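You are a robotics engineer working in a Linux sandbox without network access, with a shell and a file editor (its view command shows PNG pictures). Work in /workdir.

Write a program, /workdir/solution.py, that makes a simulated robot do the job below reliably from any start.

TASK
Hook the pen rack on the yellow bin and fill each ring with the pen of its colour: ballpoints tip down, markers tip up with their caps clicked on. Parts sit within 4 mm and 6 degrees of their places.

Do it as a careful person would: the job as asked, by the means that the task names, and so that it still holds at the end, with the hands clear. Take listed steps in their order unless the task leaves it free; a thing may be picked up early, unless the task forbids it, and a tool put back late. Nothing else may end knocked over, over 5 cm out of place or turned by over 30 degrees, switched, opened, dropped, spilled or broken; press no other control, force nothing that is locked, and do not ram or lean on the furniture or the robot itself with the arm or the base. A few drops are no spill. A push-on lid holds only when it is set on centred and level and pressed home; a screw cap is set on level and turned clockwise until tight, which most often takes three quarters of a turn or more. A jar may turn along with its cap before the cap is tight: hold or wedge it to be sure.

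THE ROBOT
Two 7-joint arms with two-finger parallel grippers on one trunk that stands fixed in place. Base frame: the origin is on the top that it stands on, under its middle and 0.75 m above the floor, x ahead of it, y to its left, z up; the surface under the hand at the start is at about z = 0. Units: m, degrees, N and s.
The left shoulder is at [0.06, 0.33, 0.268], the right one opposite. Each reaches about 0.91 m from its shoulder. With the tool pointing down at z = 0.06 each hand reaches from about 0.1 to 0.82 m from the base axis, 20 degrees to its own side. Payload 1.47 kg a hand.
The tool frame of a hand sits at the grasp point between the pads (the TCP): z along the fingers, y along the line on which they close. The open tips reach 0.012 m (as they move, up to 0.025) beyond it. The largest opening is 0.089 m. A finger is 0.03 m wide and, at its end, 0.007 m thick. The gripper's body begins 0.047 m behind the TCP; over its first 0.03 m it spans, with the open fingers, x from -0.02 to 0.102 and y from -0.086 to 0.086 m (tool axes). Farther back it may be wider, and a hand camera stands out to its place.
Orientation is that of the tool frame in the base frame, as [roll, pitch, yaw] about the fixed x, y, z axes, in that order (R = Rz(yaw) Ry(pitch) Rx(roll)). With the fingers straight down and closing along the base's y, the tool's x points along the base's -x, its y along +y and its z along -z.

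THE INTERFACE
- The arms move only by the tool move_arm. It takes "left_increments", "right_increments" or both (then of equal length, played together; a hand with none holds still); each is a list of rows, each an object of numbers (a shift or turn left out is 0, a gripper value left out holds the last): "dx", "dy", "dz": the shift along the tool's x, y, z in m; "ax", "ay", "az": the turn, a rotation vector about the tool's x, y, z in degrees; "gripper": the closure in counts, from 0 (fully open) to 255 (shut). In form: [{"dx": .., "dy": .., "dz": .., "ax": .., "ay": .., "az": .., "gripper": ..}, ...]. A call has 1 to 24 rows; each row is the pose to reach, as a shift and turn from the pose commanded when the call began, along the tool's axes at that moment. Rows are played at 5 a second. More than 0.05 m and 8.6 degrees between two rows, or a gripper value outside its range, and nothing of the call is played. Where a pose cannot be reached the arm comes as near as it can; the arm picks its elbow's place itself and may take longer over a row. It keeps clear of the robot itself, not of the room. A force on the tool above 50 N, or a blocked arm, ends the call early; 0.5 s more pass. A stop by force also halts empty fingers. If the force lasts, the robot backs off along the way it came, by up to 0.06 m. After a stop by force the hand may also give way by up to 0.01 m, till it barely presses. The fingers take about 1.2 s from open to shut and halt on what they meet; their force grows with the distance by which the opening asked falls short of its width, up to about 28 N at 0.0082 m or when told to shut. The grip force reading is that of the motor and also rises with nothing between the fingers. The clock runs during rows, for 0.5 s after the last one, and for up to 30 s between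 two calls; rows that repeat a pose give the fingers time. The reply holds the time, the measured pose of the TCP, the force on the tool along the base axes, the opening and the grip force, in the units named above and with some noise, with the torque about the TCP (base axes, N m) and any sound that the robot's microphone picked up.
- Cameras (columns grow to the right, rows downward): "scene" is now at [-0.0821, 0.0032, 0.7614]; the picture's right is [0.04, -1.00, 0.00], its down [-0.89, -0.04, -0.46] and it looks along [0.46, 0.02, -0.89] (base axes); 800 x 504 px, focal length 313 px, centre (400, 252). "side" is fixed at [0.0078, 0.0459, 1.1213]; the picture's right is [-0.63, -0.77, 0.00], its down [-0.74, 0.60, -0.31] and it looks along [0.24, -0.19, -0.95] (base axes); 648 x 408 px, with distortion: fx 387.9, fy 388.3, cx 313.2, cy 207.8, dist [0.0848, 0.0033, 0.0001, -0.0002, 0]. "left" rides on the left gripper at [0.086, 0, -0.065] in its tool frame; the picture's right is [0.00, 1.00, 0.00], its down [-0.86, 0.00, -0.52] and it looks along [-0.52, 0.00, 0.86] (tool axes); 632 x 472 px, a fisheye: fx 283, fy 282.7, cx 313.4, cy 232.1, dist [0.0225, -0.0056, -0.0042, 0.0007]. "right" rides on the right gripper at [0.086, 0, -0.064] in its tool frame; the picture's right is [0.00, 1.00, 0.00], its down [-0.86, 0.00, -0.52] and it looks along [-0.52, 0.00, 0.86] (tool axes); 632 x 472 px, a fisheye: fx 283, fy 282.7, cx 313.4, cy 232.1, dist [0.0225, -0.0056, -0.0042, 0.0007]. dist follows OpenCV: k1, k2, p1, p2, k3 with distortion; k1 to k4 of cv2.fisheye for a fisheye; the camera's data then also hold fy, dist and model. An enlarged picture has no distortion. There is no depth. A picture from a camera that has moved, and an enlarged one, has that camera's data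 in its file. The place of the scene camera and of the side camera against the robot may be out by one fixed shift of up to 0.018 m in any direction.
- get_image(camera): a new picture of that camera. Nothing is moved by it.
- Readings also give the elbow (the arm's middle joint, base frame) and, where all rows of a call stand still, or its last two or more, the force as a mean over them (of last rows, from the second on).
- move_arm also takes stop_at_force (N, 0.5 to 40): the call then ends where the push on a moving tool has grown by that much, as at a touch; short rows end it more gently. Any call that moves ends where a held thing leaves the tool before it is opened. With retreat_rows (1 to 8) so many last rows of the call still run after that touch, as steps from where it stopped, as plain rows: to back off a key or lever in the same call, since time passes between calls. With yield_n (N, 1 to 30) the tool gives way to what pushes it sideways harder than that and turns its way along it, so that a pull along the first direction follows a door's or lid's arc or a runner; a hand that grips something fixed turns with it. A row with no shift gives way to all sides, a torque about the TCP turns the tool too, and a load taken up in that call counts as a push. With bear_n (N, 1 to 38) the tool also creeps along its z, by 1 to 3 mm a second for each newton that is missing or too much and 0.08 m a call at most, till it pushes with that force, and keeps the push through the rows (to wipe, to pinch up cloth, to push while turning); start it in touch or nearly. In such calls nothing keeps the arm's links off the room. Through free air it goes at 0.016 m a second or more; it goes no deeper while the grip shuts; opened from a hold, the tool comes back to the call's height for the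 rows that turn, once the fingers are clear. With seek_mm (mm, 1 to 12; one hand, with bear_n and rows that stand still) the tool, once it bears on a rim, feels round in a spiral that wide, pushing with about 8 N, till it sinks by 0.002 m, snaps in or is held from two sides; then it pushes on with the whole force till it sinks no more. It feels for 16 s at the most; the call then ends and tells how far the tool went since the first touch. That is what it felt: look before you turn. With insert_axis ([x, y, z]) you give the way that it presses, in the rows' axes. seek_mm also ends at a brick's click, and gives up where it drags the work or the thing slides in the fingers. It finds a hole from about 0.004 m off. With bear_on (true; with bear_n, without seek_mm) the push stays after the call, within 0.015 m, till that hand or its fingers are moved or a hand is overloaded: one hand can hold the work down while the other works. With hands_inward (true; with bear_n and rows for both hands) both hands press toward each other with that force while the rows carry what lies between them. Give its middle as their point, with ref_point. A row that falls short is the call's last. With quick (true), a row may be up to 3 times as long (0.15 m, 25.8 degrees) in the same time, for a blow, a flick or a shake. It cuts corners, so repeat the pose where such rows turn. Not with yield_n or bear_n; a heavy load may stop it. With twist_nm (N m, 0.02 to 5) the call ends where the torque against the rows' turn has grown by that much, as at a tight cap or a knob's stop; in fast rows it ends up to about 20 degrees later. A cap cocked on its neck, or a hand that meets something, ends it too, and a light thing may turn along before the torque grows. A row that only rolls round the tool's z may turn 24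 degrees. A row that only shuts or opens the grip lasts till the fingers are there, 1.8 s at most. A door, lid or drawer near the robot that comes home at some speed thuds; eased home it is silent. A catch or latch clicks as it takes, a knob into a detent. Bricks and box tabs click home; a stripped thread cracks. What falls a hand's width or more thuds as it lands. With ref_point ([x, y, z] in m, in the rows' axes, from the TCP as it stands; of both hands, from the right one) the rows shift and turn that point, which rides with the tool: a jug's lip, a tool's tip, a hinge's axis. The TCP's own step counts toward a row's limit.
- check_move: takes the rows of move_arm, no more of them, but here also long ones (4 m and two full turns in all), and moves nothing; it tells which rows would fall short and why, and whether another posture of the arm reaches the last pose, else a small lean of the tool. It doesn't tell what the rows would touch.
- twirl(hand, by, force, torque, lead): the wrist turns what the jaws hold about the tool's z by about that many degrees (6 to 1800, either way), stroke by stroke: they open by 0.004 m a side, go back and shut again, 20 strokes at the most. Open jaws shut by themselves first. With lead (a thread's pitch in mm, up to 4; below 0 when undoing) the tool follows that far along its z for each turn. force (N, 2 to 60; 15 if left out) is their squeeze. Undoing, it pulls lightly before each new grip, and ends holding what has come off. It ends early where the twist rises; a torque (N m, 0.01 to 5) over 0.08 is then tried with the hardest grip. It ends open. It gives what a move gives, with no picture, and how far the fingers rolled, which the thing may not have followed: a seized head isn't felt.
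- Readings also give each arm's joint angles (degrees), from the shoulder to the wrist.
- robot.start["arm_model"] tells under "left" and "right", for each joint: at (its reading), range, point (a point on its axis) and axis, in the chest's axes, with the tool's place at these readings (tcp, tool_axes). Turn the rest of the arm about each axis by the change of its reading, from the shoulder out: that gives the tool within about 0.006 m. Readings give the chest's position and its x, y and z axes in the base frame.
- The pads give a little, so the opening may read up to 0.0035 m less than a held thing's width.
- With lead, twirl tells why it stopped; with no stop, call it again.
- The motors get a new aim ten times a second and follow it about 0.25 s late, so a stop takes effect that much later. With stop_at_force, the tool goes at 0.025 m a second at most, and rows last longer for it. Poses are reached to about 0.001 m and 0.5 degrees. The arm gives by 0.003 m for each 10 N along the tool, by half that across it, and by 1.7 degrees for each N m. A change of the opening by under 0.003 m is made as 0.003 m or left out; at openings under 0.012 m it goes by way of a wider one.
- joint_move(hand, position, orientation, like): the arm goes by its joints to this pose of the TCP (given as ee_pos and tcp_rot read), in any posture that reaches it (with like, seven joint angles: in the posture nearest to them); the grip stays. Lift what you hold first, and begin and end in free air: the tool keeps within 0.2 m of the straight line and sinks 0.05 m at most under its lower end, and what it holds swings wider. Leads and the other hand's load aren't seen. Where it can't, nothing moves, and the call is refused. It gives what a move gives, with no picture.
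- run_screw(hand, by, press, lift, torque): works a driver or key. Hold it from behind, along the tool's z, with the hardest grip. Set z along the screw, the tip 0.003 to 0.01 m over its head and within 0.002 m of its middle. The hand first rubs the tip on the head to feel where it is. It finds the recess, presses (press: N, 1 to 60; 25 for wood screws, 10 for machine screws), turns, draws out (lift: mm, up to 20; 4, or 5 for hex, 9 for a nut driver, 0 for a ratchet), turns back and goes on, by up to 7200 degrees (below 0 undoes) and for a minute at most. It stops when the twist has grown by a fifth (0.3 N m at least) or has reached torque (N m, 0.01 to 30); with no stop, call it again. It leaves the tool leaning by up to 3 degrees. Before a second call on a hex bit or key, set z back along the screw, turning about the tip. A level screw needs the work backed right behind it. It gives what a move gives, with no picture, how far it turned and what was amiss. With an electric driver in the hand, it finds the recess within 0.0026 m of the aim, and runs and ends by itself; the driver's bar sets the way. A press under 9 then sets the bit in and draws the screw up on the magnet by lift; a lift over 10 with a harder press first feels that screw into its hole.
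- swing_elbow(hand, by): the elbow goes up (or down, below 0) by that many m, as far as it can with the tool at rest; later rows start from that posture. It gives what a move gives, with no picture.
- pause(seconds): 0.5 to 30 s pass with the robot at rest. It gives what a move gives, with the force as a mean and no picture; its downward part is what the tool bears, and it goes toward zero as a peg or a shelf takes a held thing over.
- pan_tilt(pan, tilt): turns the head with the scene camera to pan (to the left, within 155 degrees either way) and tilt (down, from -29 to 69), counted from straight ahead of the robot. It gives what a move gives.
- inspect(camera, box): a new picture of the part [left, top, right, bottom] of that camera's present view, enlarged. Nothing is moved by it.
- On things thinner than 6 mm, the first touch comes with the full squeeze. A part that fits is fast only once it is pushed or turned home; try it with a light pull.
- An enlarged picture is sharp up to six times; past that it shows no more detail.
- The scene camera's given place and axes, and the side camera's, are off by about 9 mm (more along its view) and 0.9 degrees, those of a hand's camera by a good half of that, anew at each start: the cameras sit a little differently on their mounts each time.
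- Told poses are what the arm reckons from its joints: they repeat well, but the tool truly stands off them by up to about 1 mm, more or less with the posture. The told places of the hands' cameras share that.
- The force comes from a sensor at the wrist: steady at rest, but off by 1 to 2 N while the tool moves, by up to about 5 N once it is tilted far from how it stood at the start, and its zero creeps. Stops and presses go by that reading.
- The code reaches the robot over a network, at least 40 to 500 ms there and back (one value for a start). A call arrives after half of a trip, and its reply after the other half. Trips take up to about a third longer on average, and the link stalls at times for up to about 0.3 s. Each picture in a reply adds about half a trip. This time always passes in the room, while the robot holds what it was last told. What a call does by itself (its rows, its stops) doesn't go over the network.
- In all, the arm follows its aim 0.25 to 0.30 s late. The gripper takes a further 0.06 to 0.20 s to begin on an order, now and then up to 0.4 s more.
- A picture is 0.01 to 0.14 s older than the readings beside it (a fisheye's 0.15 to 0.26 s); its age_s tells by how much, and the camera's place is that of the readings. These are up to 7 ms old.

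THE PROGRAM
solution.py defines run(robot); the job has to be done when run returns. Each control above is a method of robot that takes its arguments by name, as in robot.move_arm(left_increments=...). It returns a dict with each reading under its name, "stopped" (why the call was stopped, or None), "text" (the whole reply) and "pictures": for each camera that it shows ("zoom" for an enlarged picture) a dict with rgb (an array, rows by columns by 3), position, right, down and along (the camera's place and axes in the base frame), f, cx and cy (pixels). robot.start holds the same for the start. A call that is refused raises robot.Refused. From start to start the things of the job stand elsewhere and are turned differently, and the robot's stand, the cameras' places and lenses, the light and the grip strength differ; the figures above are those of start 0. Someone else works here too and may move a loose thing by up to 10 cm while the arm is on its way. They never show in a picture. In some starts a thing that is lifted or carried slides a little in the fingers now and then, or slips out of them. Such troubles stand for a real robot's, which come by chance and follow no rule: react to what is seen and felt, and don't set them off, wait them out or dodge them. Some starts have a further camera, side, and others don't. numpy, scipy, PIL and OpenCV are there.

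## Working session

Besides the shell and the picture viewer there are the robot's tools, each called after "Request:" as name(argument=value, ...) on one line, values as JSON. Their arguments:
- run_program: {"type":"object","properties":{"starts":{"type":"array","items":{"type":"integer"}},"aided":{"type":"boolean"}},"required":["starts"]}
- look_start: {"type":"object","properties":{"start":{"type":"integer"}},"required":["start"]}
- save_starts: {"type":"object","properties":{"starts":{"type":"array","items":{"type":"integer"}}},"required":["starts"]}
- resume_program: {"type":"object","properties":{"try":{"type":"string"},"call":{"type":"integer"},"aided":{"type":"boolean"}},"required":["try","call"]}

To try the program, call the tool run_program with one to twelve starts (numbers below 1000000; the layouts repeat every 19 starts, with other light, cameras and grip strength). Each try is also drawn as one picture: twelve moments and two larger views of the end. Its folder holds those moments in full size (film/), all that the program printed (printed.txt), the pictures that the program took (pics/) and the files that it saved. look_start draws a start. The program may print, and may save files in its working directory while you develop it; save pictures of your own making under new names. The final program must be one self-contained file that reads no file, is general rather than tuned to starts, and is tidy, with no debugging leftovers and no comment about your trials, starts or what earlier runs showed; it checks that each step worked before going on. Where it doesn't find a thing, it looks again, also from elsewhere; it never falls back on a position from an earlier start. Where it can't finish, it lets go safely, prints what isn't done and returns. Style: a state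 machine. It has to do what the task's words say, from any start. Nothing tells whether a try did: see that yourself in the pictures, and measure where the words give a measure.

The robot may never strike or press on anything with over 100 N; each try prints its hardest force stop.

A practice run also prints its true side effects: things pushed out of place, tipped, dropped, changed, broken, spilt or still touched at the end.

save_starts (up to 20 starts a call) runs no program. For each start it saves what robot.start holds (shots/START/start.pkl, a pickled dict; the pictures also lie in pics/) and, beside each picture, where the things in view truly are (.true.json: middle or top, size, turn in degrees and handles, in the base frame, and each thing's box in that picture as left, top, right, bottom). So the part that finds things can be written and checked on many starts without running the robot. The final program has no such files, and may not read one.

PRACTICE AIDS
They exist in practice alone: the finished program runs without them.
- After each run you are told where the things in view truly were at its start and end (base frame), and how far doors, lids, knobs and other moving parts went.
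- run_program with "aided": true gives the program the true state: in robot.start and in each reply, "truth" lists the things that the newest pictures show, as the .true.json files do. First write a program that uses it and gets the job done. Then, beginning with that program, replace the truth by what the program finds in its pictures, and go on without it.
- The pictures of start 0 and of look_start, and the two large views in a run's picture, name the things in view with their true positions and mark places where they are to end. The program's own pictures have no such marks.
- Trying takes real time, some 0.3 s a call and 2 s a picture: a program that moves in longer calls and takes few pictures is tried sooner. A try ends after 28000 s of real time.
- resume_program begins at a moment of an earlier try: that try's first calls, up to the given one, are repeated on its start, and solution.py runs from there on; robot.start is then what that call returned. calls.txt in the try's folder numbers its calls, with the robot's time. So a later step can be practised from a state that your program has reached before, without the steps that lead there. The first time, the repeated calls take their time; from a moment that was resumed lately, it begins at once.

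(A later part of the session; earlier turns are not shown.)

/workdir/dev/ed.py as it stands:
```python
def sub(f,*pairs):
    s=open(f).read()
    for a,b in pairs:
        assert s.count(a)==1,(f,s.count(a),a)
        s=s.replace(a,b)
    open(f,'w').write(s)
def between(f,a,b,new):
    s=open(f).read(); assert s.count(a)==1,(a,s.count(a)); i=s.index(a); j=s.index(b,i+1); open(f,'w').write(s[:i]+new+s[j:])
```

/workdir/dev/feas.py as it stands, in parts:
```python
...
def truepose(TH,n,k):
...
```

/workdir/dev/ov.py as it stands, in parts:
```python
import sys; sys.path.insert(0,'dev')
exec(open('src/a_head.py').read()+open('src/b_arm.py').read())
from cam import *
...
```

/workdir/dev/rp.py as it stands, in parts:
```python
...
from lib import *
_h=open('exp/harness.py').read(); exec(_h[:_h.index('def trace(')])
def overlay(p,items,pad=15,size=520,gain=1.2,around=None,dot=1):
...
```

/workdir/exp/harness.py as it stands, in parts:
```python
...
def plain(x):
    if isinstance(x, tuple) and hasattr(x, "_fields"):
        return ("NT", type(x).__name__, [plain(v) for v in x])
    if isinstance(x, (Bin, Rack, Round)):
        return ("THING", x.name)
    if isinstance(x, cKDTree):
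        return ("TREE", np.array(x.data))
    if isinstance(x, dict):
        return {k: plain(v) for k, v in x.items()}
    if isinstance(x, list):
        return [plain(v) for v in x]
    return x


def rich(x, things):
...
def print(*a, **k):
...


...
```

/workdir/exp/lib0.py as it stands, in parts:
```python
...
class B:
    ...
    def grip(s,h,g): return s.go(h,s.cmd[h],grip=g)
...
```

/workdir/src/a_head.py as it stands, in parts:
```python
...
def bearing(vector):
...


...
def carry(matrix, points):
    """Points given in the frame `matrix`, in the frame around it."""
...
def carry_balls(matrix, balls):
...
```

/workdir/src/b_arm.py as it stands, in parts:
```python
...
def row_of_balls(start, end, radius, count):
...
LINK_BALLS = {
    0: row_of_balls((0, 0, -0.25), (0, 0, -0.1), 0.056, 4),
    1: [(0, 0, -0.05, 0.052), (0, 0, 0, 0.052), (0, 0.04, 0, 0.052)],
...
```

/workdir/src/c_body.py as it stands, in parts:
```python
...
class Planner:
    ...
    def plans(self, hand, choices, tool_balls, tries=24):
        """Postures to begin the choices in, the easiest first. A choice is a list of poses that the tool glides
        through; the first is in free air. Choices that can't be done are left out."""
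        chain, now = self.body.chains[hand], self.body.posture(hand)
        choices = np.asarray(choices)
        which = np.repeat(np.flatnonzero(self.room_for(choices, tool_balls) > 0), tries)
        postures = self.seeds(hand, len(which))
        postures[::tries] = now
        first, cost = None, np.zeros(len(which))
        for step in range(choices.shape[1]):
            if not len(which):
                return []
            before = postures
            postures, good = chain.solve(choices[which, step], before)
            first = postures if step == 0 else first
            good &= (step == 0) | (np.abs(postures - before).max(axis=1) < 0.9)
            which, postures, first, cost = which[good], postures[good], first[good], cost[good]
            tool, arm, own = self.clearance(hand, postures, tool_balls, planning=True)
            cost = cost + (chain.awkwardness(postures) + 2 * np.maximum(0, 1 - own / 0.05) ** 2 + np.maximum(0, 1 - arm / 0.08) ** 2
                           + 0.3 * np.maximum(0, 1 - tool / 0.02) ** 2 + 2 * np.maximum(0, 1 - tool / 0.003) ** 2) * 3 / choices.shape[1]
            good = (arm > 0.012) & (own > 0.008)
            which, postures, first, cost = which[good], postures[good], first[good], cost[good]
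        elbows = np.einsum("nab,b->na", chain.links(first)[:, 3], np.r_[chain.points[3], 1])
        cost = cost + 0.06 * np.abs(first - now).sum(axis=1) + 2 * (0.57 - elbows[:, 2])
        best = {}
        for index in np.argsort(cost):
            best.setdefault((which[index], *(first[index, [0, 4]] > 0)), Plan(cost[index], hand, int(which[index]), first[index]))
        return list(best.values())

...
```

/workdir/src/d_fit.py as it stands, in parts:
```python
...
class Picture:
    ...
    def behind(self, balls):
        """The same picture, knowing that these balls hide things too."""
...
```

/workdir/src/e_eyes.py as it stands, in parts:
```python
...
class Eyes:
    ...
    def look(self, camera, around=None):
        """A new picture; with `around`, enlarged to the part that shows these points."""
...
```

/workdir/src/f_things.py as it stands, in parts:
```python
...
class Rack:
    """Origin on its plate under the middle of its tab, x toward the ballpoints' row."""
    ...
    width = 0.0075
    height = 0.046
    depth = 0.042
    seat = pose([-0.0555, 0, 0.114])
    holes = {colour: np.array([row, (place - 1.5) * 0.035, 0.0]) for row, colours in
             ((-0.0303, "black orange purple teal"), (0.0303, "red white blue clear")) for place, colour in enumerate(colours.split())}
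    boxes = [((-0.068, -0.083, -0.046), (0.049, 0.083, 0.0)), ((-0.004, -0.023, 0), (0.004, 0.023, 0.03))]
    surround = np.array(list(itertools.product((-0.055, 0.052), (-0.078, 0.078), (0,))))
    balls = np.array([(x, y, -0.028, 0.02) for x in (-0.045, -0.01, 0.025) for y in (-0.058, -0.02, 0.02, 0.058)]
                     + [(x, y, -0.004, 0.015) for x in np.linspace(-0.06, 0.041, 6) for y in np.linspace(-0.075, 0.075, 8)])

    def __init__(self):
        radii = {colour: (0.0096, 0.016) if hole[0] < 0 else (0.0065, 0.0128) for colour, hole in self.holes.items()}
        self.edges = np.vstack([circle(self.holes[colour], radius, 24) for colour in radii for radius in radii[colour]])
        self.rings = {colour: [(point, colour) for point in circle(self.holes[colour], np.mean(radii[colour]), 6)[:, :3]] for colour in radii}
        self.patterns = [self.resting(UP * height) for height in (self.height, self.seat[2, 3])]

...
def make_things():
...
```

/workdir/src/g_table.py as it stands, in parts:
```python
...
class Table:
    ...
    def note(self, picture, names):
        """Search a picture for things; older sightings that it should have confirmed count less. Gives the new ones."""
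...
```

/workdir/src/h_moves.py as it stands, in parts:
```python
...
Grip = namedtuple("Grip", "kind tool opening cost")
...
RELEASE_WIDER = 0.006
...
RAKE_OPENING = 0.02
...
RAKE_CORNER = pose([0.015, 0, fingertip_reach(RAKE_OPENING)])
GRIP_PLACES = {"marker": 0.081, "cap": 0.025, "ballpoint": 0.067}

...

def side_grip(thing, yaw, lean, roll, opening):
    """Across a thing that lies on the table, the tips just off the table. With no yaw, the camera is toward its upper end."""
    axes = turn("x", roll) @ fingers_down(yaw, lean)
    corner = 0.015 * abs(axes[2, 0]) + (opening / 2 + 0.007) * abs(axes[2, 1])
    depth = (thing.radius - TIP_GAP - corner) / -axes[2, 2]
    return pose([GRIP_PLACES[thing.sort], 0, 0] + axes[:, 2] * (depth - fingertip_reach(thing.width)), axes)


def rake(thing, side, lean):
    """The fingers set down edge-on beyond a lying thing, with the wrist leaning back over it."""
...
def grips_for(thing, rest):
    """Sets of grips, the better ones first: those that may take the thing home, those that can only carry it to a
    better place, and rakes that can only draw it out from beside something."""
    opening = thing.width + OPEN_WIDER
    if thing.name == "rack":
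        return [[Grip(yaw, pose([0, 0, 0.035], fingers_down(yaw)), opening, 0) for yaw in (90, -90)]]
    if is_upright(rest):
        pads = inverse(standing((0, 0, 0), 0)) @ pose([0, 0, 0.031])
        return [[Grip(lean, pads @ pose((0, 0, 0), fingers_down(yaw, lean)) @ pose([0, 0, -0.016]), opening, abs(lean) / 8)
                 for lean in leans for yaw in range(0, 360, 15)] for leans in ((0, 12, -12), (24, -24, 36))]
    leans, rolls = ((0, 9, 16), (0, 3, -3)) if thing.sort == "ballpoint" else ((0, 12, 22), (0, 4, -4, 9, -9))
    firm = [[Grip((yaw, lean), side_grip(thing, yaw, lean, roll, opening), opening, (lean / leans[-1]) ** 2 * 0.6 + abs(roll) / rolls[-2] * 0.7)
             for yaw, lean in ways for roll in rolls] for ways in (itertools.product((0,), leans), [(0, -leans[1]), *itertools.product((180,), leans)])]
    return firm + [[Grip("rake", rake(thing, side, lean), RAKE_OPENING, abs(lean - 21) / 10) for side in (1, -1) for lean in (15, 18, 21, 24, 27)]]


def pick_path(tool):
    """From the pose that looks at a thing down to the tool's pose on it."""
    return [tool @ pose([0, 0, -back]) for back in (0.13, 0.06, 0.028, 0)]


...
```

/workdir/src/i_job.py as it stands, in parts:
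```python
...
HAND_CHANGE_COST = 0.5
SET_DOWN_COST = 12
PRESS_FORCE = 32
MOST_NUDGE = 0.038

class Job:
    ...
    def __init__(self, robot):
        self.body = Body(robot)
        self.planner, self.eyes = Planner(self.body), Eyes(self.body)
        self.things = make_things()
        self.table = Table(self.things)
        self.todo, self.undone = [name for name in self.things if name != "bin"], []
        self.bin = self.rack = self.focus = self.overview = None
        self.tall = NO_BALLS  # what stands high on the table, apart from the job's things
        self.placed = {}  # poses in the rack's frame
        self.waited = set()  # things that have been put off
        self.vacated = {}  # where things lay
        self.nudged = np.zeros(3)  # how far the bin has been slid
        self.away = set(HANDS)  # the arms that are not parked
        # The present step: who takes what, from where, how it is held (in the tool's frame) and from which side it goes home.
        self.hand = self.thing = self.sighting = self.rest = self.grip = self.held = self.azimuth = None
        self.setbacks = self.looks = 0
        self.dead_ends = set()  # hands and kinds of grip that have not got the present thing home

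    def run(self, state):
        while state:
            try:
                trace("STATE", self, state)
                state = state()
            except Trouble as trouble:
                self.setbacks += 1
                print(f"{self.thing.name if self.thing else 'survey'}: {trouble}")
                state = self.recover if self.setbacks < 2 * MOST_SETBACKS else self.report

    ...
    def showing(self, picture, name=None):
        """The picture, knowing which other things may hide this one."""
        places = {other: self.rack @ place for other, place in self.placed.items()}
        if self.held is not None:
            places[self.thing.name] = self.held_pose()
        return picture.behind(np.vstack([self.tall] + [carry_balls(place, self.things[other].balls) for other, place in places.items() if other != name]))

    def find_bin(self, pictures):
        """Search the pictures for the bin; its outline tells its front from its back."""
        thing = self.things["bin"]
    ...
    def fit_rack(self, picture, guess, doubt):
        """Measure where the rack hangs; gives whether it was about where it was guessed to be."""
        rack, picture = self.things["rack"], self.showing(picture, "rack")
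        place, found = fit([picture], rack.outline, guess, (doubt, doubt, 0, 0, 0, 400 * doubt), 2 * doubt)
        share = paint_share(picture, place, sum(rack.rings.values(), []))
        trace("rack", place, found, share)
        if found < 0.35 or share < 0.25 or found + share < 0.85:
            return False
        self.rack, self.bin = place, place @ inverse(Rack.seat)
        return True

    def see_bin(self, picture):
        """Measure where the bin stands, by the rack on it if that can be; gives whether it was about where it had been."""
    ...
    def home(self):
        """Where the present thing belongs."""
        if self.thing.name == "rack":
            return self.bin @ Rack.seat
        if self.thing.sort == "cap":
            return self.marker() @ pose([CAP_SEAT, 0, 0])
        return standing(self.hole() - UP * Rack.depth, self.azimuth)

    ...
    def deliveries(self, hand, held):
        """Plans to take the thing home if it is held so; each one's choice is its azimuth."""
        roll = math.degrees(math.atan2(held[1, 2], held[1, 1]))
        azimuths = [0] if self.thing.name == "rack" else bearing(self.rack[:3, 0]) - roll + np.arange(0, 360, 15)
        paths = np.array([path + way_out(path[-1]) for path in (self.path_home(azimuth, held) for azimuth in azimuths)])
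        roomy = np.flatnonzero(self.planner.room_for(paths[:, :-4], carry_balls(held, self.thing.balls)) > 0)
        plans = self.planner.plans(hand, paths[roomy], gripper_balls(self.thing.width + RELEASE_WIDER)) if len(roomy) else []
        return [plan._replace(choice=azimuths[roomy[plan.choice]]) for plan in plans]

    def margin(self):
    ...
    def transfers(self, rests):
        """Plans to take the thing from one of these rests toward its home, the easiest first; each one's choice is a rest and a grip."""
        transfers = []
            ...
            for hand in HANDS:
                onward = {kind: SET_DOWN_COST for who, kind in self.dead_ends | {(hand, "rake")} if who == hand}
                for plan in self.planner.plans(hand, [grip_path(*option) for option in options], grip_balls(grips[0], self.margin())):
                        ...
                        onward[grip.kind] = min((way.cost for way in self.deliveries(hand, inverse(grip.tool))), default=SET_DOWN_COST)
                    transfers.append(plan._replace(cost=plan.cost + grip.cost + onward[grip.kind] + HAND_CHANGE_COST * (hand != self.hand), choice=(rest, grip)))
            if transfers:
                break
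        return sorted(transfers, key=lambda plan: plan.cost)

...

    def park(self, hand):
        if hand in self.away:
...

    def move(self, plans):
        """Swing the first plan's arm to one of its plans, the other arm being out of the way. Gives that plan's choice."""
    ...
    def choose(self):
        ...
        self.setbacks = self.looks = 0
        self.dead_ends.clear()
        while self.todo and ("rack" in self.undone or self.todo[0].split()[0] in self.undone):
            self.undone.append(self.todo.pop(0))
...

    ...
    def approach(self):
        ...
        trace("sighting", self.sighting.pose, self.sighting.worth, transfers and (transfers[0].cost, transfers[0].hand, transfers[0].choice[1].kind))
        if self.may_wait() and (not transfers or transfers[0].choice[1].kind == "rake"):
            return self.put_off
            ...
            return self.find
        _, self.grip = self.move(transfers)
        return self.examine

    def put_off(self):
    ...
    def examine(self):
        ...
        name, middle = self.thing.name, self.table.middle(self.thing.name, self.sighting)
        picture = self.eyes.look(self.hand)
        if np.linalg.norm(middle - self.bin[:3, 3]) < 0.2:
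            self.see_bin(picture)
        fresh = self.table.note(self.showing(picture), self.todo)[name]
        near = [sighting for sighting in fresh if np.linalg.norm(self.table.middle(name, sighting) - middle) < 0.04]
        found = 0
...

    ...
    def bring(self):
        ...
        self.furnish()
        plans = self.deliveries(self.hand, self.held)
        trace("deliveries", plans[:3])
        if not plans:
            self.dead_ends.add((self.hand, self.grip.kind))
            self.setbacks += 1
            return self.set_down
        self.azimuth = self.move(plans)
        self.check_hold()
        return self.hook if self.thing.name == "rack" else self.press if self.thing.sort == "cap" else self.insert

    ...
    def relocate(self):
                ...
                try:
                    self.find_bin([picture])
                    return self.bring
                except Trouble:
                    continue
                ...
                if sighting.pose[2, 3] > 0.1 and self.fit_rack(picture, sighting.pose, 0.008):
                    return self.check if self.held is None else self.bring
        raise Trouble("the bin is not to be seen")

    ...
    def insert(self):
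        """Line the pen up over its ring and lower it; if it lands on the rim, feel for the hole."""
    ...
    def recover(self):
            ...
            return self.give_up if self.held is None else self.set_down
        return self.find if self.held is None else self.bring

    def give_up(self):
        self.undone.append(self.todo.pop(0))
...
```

View /workdir/dev/m.png

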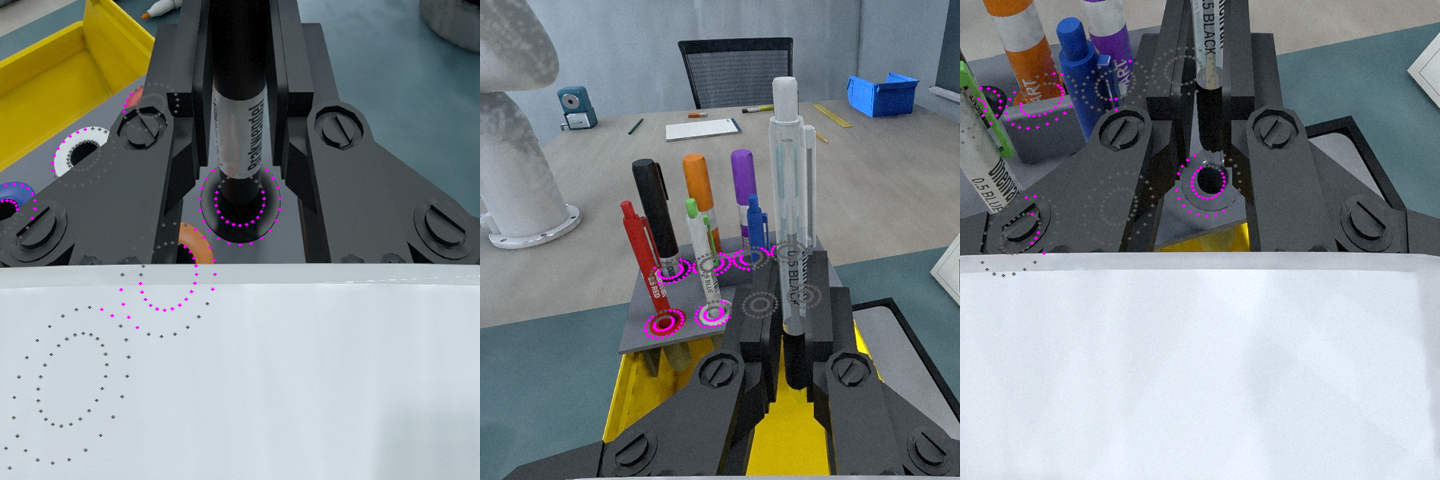

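```bash
cd /workdir && cat > /tmp/e.py <<'EOF'
import sys; sys.path.insert(0,'dev')
from ed import *
sub('src/b_arm.py',('0: row_of_balls((0, 0, -0.25), (0, 0, -0.1), 0.056, 4),','0: row_of_balls((0, 0, -0.25), (0, 0, -0.1), 0.068, 5),'))
sub('src/c_body.py',('good = (arm > 0.012) & (own > 0.008)','good = (arm > 0.012) & (own > 0.015)'))
sub('src/f_things.py',
('''    balls = np.array([(x, y, -0.028''','''    tab = np.array([(0, y, z, 0.008) for y in (-0.016, -0.005, 0.005, 0.016) for z in (0.009, 0.022)])
    balls = np.array([(x, y, -0.028'''))
sub('src/i_job.py',
('''        rack, picture = self.things["rack"], self.showing(picture, "rack")
''','''        rack, picture = self.things["rack"], self.showing(picture, "rack").behind(carry_balls(guess, Rack.tab))
'''),
('''        if found < 0.35 or share < 0.25 or found + share < 0.85:
''','''        if found < 0.35 or (found < 0.5 or doubt > 0.004) and (share < 0.25 or found + share < 0.85):
'''),
('''        picture = self.eyes.look(self.hand)
        if np.linalg.norm(middle - self.bin[:3, 3]) < 0.2:
            self.see_bin(picture)
        fresh = self.table.note(self.showing(picture), self.todo)[name]
''','''        fresh = self.table.note(self.showing(self.eyes.look(self.hand)), self.todo)[name]
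'''),
('''        self.dead_ends = set()  # hands and kinds of grip that have not got the present thing home
''','''        self.attempt, self.failures = None, Counter()  # a hand with its kind of grip or its side, and how often each has failed
'''),
('        self.dead_ends.clear()\n','        self.failures.clear()\n'),
('''            self.dead_ends.add((self.hand, self.grip.kind))
''','''            self.failures[self.hand, self.grip.kind] += 3
'''),
('''                self.setbacks += 1
                print(''','''                self.setbacks += 1
                self.failures[self.attempt] += 1
                print('''),
('onward = {kind: SET_DOWN_COST for who, kind in self.dead_ends | {(hand, "rake")} if who == hand}','onward = {"rake": SET_DOWN_COST}'),
('''                    transfers.append(plan._replace(cost=plan.cost + grip.cost + onward[grip.kind] + HAND_CHANGE_COST * (hand != self.hand), choice=(rest, grip)))
            if transfers:
                break
''','''                    extra = grip.cost + onward[grip.kind] + HAND_CHANGE_COST * (hand != self.hand) + FAILURE_COST * self.failures[hand, grip.kind]
                    transfers.append(plan._replace(cost=plan.cost + extra, choice=(rest, grip)))
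            if any(self.failures[plan.hand, plan.choice[1].kind] < 2 for plan in transfers):
                break
'''),
('''        return [plan._replace(choice=azimuths[roomy[plan.choice]]) for plan in plans]
''','''        plans = [plan._replace(choice=azimuths[roomy[plan.choice]]) for plan in plans]
        return sorted((plan._replace(cost=plan.cost + self.failures[self.side(hand, plan.choice)]) for plan in plans), key=lambda plan: plan.cost)

    def side(self, hand, azimuth):
        return hand, "side", round(azimuth / 15) % 24
'''),
('''        _, self.grip = self.move(transfers)
''','''        _, self.grip = self.move(transfers)
        self.attempt = self.hand, self.grip.kind
'''),
('''        self.azimuth = self.move(plans)
''','''        self.azimuth = self.move(plans)
        self.attempt = self.side(self.hand, self.azimuth)
'''),
('SET_DOWN_COST = 12\n','SET_DOWN_COST = 12\nFAILURE_COST = 5\n'),
('''                    return self.check if self.held is None else self.bring
''','''                    return self.resume()
'''),
('''                    self.find_bin([picture])
                    return self.bring
''','''                    self.find_bin([picture])
                    return self.resume()
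'''),
('''            if self.thing.name == "rack":
                try:''','''            if "rack" not in self.placed:
                try:'''),
('''    def park(self''','''    def resume(self):
        """The state that goes on from where the present thing is."""
        return self.bring if self.held is not None else self.check if self.thing.name in self.placed else self.find

    def park(self'''),
('''        return self.find if self.held is None else self.bring

    def give_up''','''        if self.held is not None:
            return self.bring
        self.placed.pop(self.thing.name, None)
        return self.relocate if np.linalg.norm((self.focus - self.bin[:3, 3])[:2]) < 0.2 else self.find

    def give_up'''))
sub('exp/harness.py',('''    if isinstance(x, dict):
        return {k: plain(v) for k, v in x.items()}
''','''    if isinstance(x, Counter):
        return x
    if isinstance(x, dict):
        return {k: plain(v) for k, v in x.items()}
'''),('''    if isinstance(x, dict):
        return {k: rich(''','''    if isinstance(x, dict) and not isinstance(x, Counter):
        return {k: rich('''))
EOF
python3 /tmp/e.py; export OMP_NUM_THREADS=1; (timeout 500 python3 -W ignore dev/feas.py 8 11 7 0 9 10 1 3 14 > /tmp/f1.txt 2>&1 &) ; timeout 500 python3 -W ignore dev/feas.py 5 4 6 12 13 15 16 17 18 > /tmp/f2.txt 2>&1; sleep 25; cat /tmp/f1.txt /tmp/f2.txt
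```

```text
8 rac:l90 bla:l(0,0)@-159 tea:l(0,0)@-165 ora:r(180,22) ora:SET_DOWN ora:r(0,22)@19 pur:r(0,22)@0 oraC:l0@-45 purC:l0@-45 red:l(0,9)@15 whi:PUT_OFF blu:l(0,0)@0 cle:PUT_OFF whi:NONE NUDGE19 cle:r(0,16)@-18 54 18
11 rac:l-90 bla:l(0,0)@141 tea:r(0,22)@15 ora:PUT_OFF pur:l(0,22)@-180 ora:l(0,12)@-180 oraC:r0@-30 purC:r0@-105 red:r(0,0)@12 whi:r(0,9)@15 blu:r(0,9)@0 cle:lrake21 cle:r(0,0)@-15 62 21
7 rac:r90 bla:r(0,0)@-124 tea:r(0,12)@0 ora:r(0,22)@11 pur:r(0,22)@0 oraC:r0@-45 purC:r0@-30 red:r(0,0)@15 whi:r(0,9)@15 blu:r(0,16)@0 cle:lrake21 cle:r(0,0) cle:SET_DOWN cle:r(0,9)@-15 46 20
0 rac:l-90 bla:l(0,0)@126 tea:l(0,22)@-180 ora:r(0,22)@6 pur:r(0,22)@0 oraC:r0@-30 purC:r0@-30 red:l(0,16)@-75 whi:r(0,9)@15 blu:r(0,9)@0 cle:lrake21 cle:r(0,9)@-12 67 22
9 rac:l90 bla:l(0,12)@165 tea:PUT_OFF ora:l(0,12)@135 pur:l(0,12)@150 tea:NONE oraC:l0@-120 purC:l0@-105 red:r(0,0)@30 whi:r(0,9)@0 blu:l(0,9) blu:SET_DOWN blu:r(0,9)@0 cle:lrake21 cle:l(0,9)@150 54 23
10 rac:l-90 bla:l(0,0)@150 tea:r(0,22)@-19 ora:r(0,0) ora:SET_DOWN ora:l(0,12)@150 pur:r(0,22)@0 oraC:r0@-45 purC:r0@-15 red:r(0,0)@12 whi:r(0,16)@15 blu:r(0,9)@0 cle:lrake21 cle:r(0,9)@-15 74 35
1 rac:l-90 bla:l(0,12)@156 tea:r(0,22)@4 ora:l(0,12)@154 pur:l(0,22)@-171 oraC:r0@-30 purC:r0@165 red:r(0,0)@12 whi:r(0,9)@15 blu:r(0,16)@0 cle:rrake21 cle:r(0,9)@-15 60 23
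3 rac:r90 bla:l(0,12)@165 tea:l(0,22)@-180 ora:l(0,12)@154 pur:l(0,12)@-176 oraC:r0@-15 purC:r0@-45 red:r(0,0)@15 whi:r(0,9)@15 blu:r(0,16)@15 cle:lrake21 cle:r(0,16)@0 59 23
14 rac:r-90 bla:l(0,0)@146 tea:l(0,22)@-180 ora:l(0,0)@154 pur:r(0,22)@0 oraC:r0@-75 purC:r0@-105 red:r(0,9)@12 whi:r(0,9)@15 blu:r(0,16)@0 cle:lrake21 cle:r(0,9)@-15 63 19
5 rac:l90 bla:l(0,0)@146 tea:l(0,0)@-150 ora:l(0,12)@161 pur:l(0,12)@-180 oraC:l0@0 purC:l0@-45 red:l(0,0)@15 whi:l(0,9)@15 blu:l(0,9)@0 NUDGE19 cle:l(0,0)@-15 58 21
4 rac:l-90 bla:l(0,12)@156 tea:r(0,22)@-6 ora:l(0,0)@150 pur:l(0,12)@-176 oraC:r0@-15 purC:r-12@-75 red:r(0,0)@15 whi:r(0,9)@0 blu:r(0,16)@18 cle:lrake21 cle:r(0,9)@-15 60 18
6 rac:l-90 bla:l(0,0)@141 tea:l(0,22)@-171 ora:r(0,0) ora:SET_DOWN ora:l(0,0)@165 pur:l(0,22)@-180 oraC:l0@-120 purC:r0@0 red:r(0,0)@15 whi:r(0,9)@0 blu:l(0,0) blu:SET_DOWN blu:r(0,9)@0 cle:lrake21 cle:r(0,16)@3 72 24
12 rac:r90 bla:l(0,0)@150 tea:l(0,12)@-161 ora:r(0,0)@-180 pur:r(0,22)@0 oraC:r0@0 purC:r0@-90 red:r(0,9)@30 whi:r(0,16)@15 blu:r(0,9)@0 cle:rrake15 cle:r(0,0)@-15 59 31
13 rac:l-90 bla:l(0,0)@150 tea:l(0,22)@-180 ora:l(0,12)@165 pur:l(0,12)@-176 oraC:r0@-30 purC:r0@-60 red:l(0,16)@-120 whi:r(0,9)@15 blu:r(0,16)@0 cle:lrake21 cle:r(0,16)@0 65 19
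15 rac:r90 bla:l(0,0)@150 tea:l(0,12)@165 ora:l(0,12)@159 pur:r(0,0) pur:SET_DOWN pur:r(0,22)@0 oraC:r0@-30 purC:r0@-75 red:r(0,0)@15 whi:r(0,16)@0 blu:r(0,9)@0 cle:lrake21 cle:r(0,16)@0 74 28
16 rac:r90 bla:l(0,0)@141 tea:l(0,22)@-180 ora:r(0,22)@24 pur:r(0,22)@-9 oraC:r0@-45 purC:r0@150 red:r(0,0)@15 whi:r(0,16)@0 blu:r(0,9)@0 cle:rrake15 cle:r(0,0)@-15 54 19
17 rac:r-90 bla:r(0,12)@161 tea:PUT_OFF ora:r(0,0)@150 pur:r(0,0)@165 tea:NONE oraC:r0@-180 purC:r0@-180 red:r(0,9)@-75 whi:r(0,16)@-30 blu:r(0,16)@-30 cle:rrake21 cle:r(0,9)@150 38 11
18 rac:r-90 bla:l(0,12)@156 tea:r(0,12)@0 ora:r(0,0) ora:SET_DOWN ora:l(0,12)@150 pur:l(0,12)@-171 oraC:l0@-15 purC:r0@-15 red:r(0,0)@27 whi:r(0,9)@15 blu:r(0,16)@15 cle:lrake21 cle:r(0,16)@0 72 25
```

```bash
cd /workdir && cat > /tmp/e.py <<'EOF'
import sys; sys.path.insert(0,'dev')
from ed import *
between('src/h_moves.py','    leans, rolls = ((0, 9, 16)','def pick_path(','''    leans, rolls, slants = ((0, 9, 16), (0, 3, -3), (6, 9, 12)) if thing.sort == "ballpoint" else ((0, 12, 22), (0, 4, -4, 9, -9), (12, 16, 20))
    firm = [[Grip((yaw, lean), side_grip(thing, yaw, lean, roll, opening), opening, (lean / leans[-1]) ** 2 * 0.6 + abs(roll) / rolls[-2] * 0.7)
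             for yaw, lean in ways for roll in rolls] for ways in (itertools.product((0,), leans), [(0, -leans[1]), *itertools.product((180,), leans)])]
    rakes = [Grip("rake", rake(thing, side, lean), RAKE_OPENING, abs(lean - 21) / 10) for side in (1, -1) for lean in (15, 18, 21, 24, 27)]
    opening = thing.width + RELEASE_WIDER
    pinches = [Grip("pinch", side_grip(thing, yaw, lean, side * slant, opening), opening, slant / slants[0] + abs(lean) / 10)
               for slant in slants for side in (1, -1) for yaw in (0, 180) for lean in (0, leans[1], -leans[1])]
    return firm + [rakes, pinches]


''')
sub('src/h_moves.py',('''better place, and rakes that can only draw it out from beside something.''','''better place, rakes that draw it out from beside something, and slanted pinches that lift it out from there.'''))
sub('src/i_job.py',('onward = {"rake": SET_DOWN_COST}','onward = dict.fromkeys(("rake", "pinch"), SET_DOWN_COST)'),
('''        plans = self.deliveries(self.hand, self.held)
''','''        plans = [] if self.grip.kind == "pinch" else self.deliveries(self.hand, self.held)
'''))
EOF
python3 /tmp/e.py; export OMP_NUM_THREADS=1; (timeout 500 python3 -W ignore dev/feas.py 8 5 > /tmp/f1.txt 2>&1 &) ; timeout 500 python3 -W ignore dev/feas.py 9 17 > /tmp/f2.txt 2>&1; sleep 15; cat /tmp/f1.txt /tmp/f2.txt; python3 - <<'EOF'
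import sys; sys.path.insert(0,'dev')
from feas import *
TH=make_things()
for k in range(19):
    for n in TRUTH[k]:
        if n not in TH: continue
        P=truepose(TH,n,k); m=carry(P,TH[n].middle)
        d=min(np.hypot(m[0]-0.06,m[1]-s*0.33) for s in (1,-1))
        if d<0.165: print(k,n,np.round(m[:2],3),round(bearing(P[:3,0])),round(d,3))
EOF
```

```text
8 rac:l90 bla:l(0,0)@-159 tea:l(0,0)@-165 ora:r(180,22) ora:SET_DOWN ora:r(0,22)@19 pur:r(0,22)@0 oraC:l0@-45 purC:l0@-45 red:l(0,9)@15 whi:lpinch whi:SET_DOWN whi:l(0,9)@15 blu:l(0,9)@0 NUDGE18 cle:l(0,16)@-18 70 26
5 rac:l90 bla:l(0,0)@146 tea:l(0,0)@-150 ora:l(0,12)@161 pur:l(0,12)@-180 oraC:l0@0 purC:l0@-45 red:l(0,0)@15 whi:l(0,9)@15 blu:l(0,9)@0 cle:lpinch cle:SET_DOWN cle:l(0,0)@-15 59 27
9 rac:l90 bla:l(0,12)@165 tea:lpinch tea:SET_DOWN tea:l(0,0)@-180 ora:l(0,12)@150 pur:l(0,12)@-180 oraC:l0@-120 purC:l0@-90 red:r(0,0)@15 whi:r(0,9)@0 blu:l(0,0) blu:SET_DOWN blu:r(0,9)@0 cle:lrake21 cle:r(0,16)@0 73 30
17 rac:r-90 bla:r(0,12)@161 tea:PUT_OFF ora:r(0,0)@165 pur:r(0,0)@165 tea:NONE oraC:r0@-180 purC:r0@-180 red:r(0,9)@-75 whi:r(0,16)@-30 blu:r(0,16)@-30 cle:rrake21 cle:r(0,9)@150 44 13
0 teal [0.109 0.195] -60 0.144
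0 orange [ 0.152 -0.252] -9 0.121
0 purple [ 0.224 -0.33 ] 0 0.164
1 teal [0.191 0.269] -83 0.145
1 purple [ 0.189 -0.29 ] -13 0.135
2 teal [0.191 0.251] -74 0.153
3 teal [0.171 0.224] -80 0.153
4 teal [0.204 0.296] -91 0.148
5 white [0.211 0.343] 94 0.151
6 teal [0.175 0.286] -97 0.123
6 orange [ 0.164 -0.204] -1 0.163
7 teal [0.078 0.203] -134 0.128
7 orange [ 0.176 -0.222] 0 0.158
7 purple [ 0.2   -0.274] -4 0.151
8 white [0.192 0.305] 75 0.134
9 teal [0.179 0.336] -100 0.119
10 teal [0.065 0.191] -132 0.139
10 orange [ 0.218 -0.295] 7 0.162
10 purple [ 0.211 -0.345] -3 0.152
10 white [ 0.141 -0.19 ] 78 0.162
11 teal [0.155 0.237] -120 0.133
14 teal [0.156 0.222] -73 0.144
15 orange [ 0.214 -0.316] 4 0.155
16 orange [ 0.209 -0.327] -10 0.149
16 purple [ 0.193 -0.4  ] 79 0.15
17 teal [ 0.124 -0.235] -45 0.115
18 teal [0.133 0.199] -65 0.149
```

```bash
cd /workdir && cat > /tmp/e.py <<'EOF'
import sys; sys.path.insert(0,'dev')
from ed import *
between('src/h_moves.py','    firm = [[Grip((yaw','def pick_path(','''    places, narrow = GRIP_PLACES[thing.sort], thing.width + RELEASE_WIDER
    firm = [Grip(lean, side_grip(thing, places[0], 0, lean, roll, opening), opening, (lean / leans[-1]) ** 2 * 0.6 + abs(roll) / rolls[-2] * 0.7)
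            for lean in leans for roll in rolls]
    ways = list(itertools.product(places, (0, 180), (0, leans[1], -leans[1])))
    relays, pinches = ([Grip(kind, side_grip(thing, place, yaw, lean, roll, gape), gape, abs(roll) / slants[0] + abs(lean) / 20 + 10 * abs(place - places[0]))
                        for place, yaw, lean in ways for roll in (*angles, *-np.array(angles))]
                       for kind, angles, gape in (("relay", (0.5, rolls[-2]), opening), ("pinch", slants, narrow)))
    rakes = [Grip("rake", rake(thing, side, lean), RAKE_OPENING, abs(lean - 21) / 10) for side in (1, -1) for lean in (15, 18, 21, 24, 27)]
    return [firm, relays, rakes, pinches]


''')
sub('src/h_moves.py',
('''for roll in (*angles, *-np.array(angles))]
                       for kind, angles, gape in (("relay", (0.5, rolls[-2]), opening), ("pinch", slants, narrow)))''','''for roll in angles]
                       for kind, angles, gape in (("relay", (0, *rolls[-2:]), opening), ("pinch", slants, narrow)))'''),
('''    leans, rolls, slants = ((0, 9, 16), (0, 3, -3), (6, 9, 12)) if thing.sort == "ballpoint" else ((0, 12, 22), (0, 4, -4, 9, -9), (12, 16, 20))
''','''    slim = thing.sort == "ballpoint"
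    leans, rolls, slants = ((0, 9, 16), (0, 3, -3), (7, -7, 12, -12)) if slim else ((0, 12, 22), (0, 4, -4, 9, -9), (14, -14, 20, -20))
'''),
('GRIP_PLACES = {"marker": 0.081, "cap": 0.025, "ballpoint": 0.067}','GRIP_PLACES = {"marker": (0.081, 0.022, 0.105), "cap": (0.025,), "ballpoint": (0.067, 0.028)}\nDETOURS = ("relay", "rake", "pinch")'),
('def side_grip(thing, yaw,','def side_grip(thing, place, yaw,'),('[GRIP_PLACES[thing.sort], 0, 0]','[place, 0, 0]'))
sub('src/i_job.py',('dict.fromkeys(("rake", "pinch"), SET_DOWN_COST)','dict.fromkeys(DETOURS, SET_DOWN_COST)'),
('[] if self.grip.kind == "pinch" else','[] if self.grip.kind in DETOURS else'),
('transfers[0].choice[1].kind == "rake"','transfers[0].choice[1].kind in ("rake", "pinch")'))
EOF
python3 /tmp/e.py; export OMP_NUM_THREADS=1; (timeout 500 python3 -W ignore dev/feas.py 8 5 6 > /tmp/f1.txt 2>&1 &) ; timeout 500 python3 -W ignore dev/feas.py 9 17 11 > /tmp/f2.txt 2>&1; sleep 15; cat /tmp/f1.txt /tmp/f2.txt
```

```text
8 rac:l90 bla:l0@-159 tea:l0@-165 ora:rrelay ora:SET_DOWN ora:lrelay ora:SET_DOWN ora:l0@165 pur:l12@-180 oraC:l0@15 purC:l0@-45 red:l9@15 whi:lrelay whi:SET_DOWN whi:l0@15 blu:l9@0 NUDGE19 cle:l9@-18 74 30
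5 rac:l90 bla:l0@146 tea:l0@-150 ora:l12@161 pur:l12@-180 oraC:l0@0 purC:l0@-45 red:l0@15 whi:l9@15 blu:l9@0 cle:lpinch cle:SET_DOWN cle:l9@-15 59 25
6 rac:l-90 bla:l0@141 tea:l22@-171 ora:r0 ora:SET_DOWN ora:l0@165 pur:l22@-180 oraC:l0@-120 purC:r0@0 red:r0@15 whi:r9@0 blu:l0 blu:SET_DOWN blu:r9@0 cle:lrake21 cle:r16@3 72 26
9 rac:l90 bla:l12@165 tea:lrelay tea:SET_DOWN tea:l0@165 ora:l12@154 pur:l12@-180 oraC:l0@-105 purC:l0@-75 red:r0@15 whi:r9@0 blu:l0 blu:SET_DOWN blu:r9@0 cle:lrake21 cle:r0@-15 71 32
17 rac:r-90 bla:r12@161 tea:lrelay tea:SET_DOWN tea:l0@-150 ora:r0@165 pur:r0@-180 oraC:r0@-165 purC:r0@-180 red:r9@-75 whi:r16@-27 blu:r16@-30 cle:rrake21 cle:r0@-30 57 23
11 rac:l-90 bla:l0@141 tea:r22@15 ora:rrelay ora:SET_DOWN ora:l0@165 pur:l22@-180 oraC:r0@15 purC:r0@-105 red:r0@15 whi:r9@0 blu:r9@0 cle:lrake21 cle:r9@-18 73 31
```

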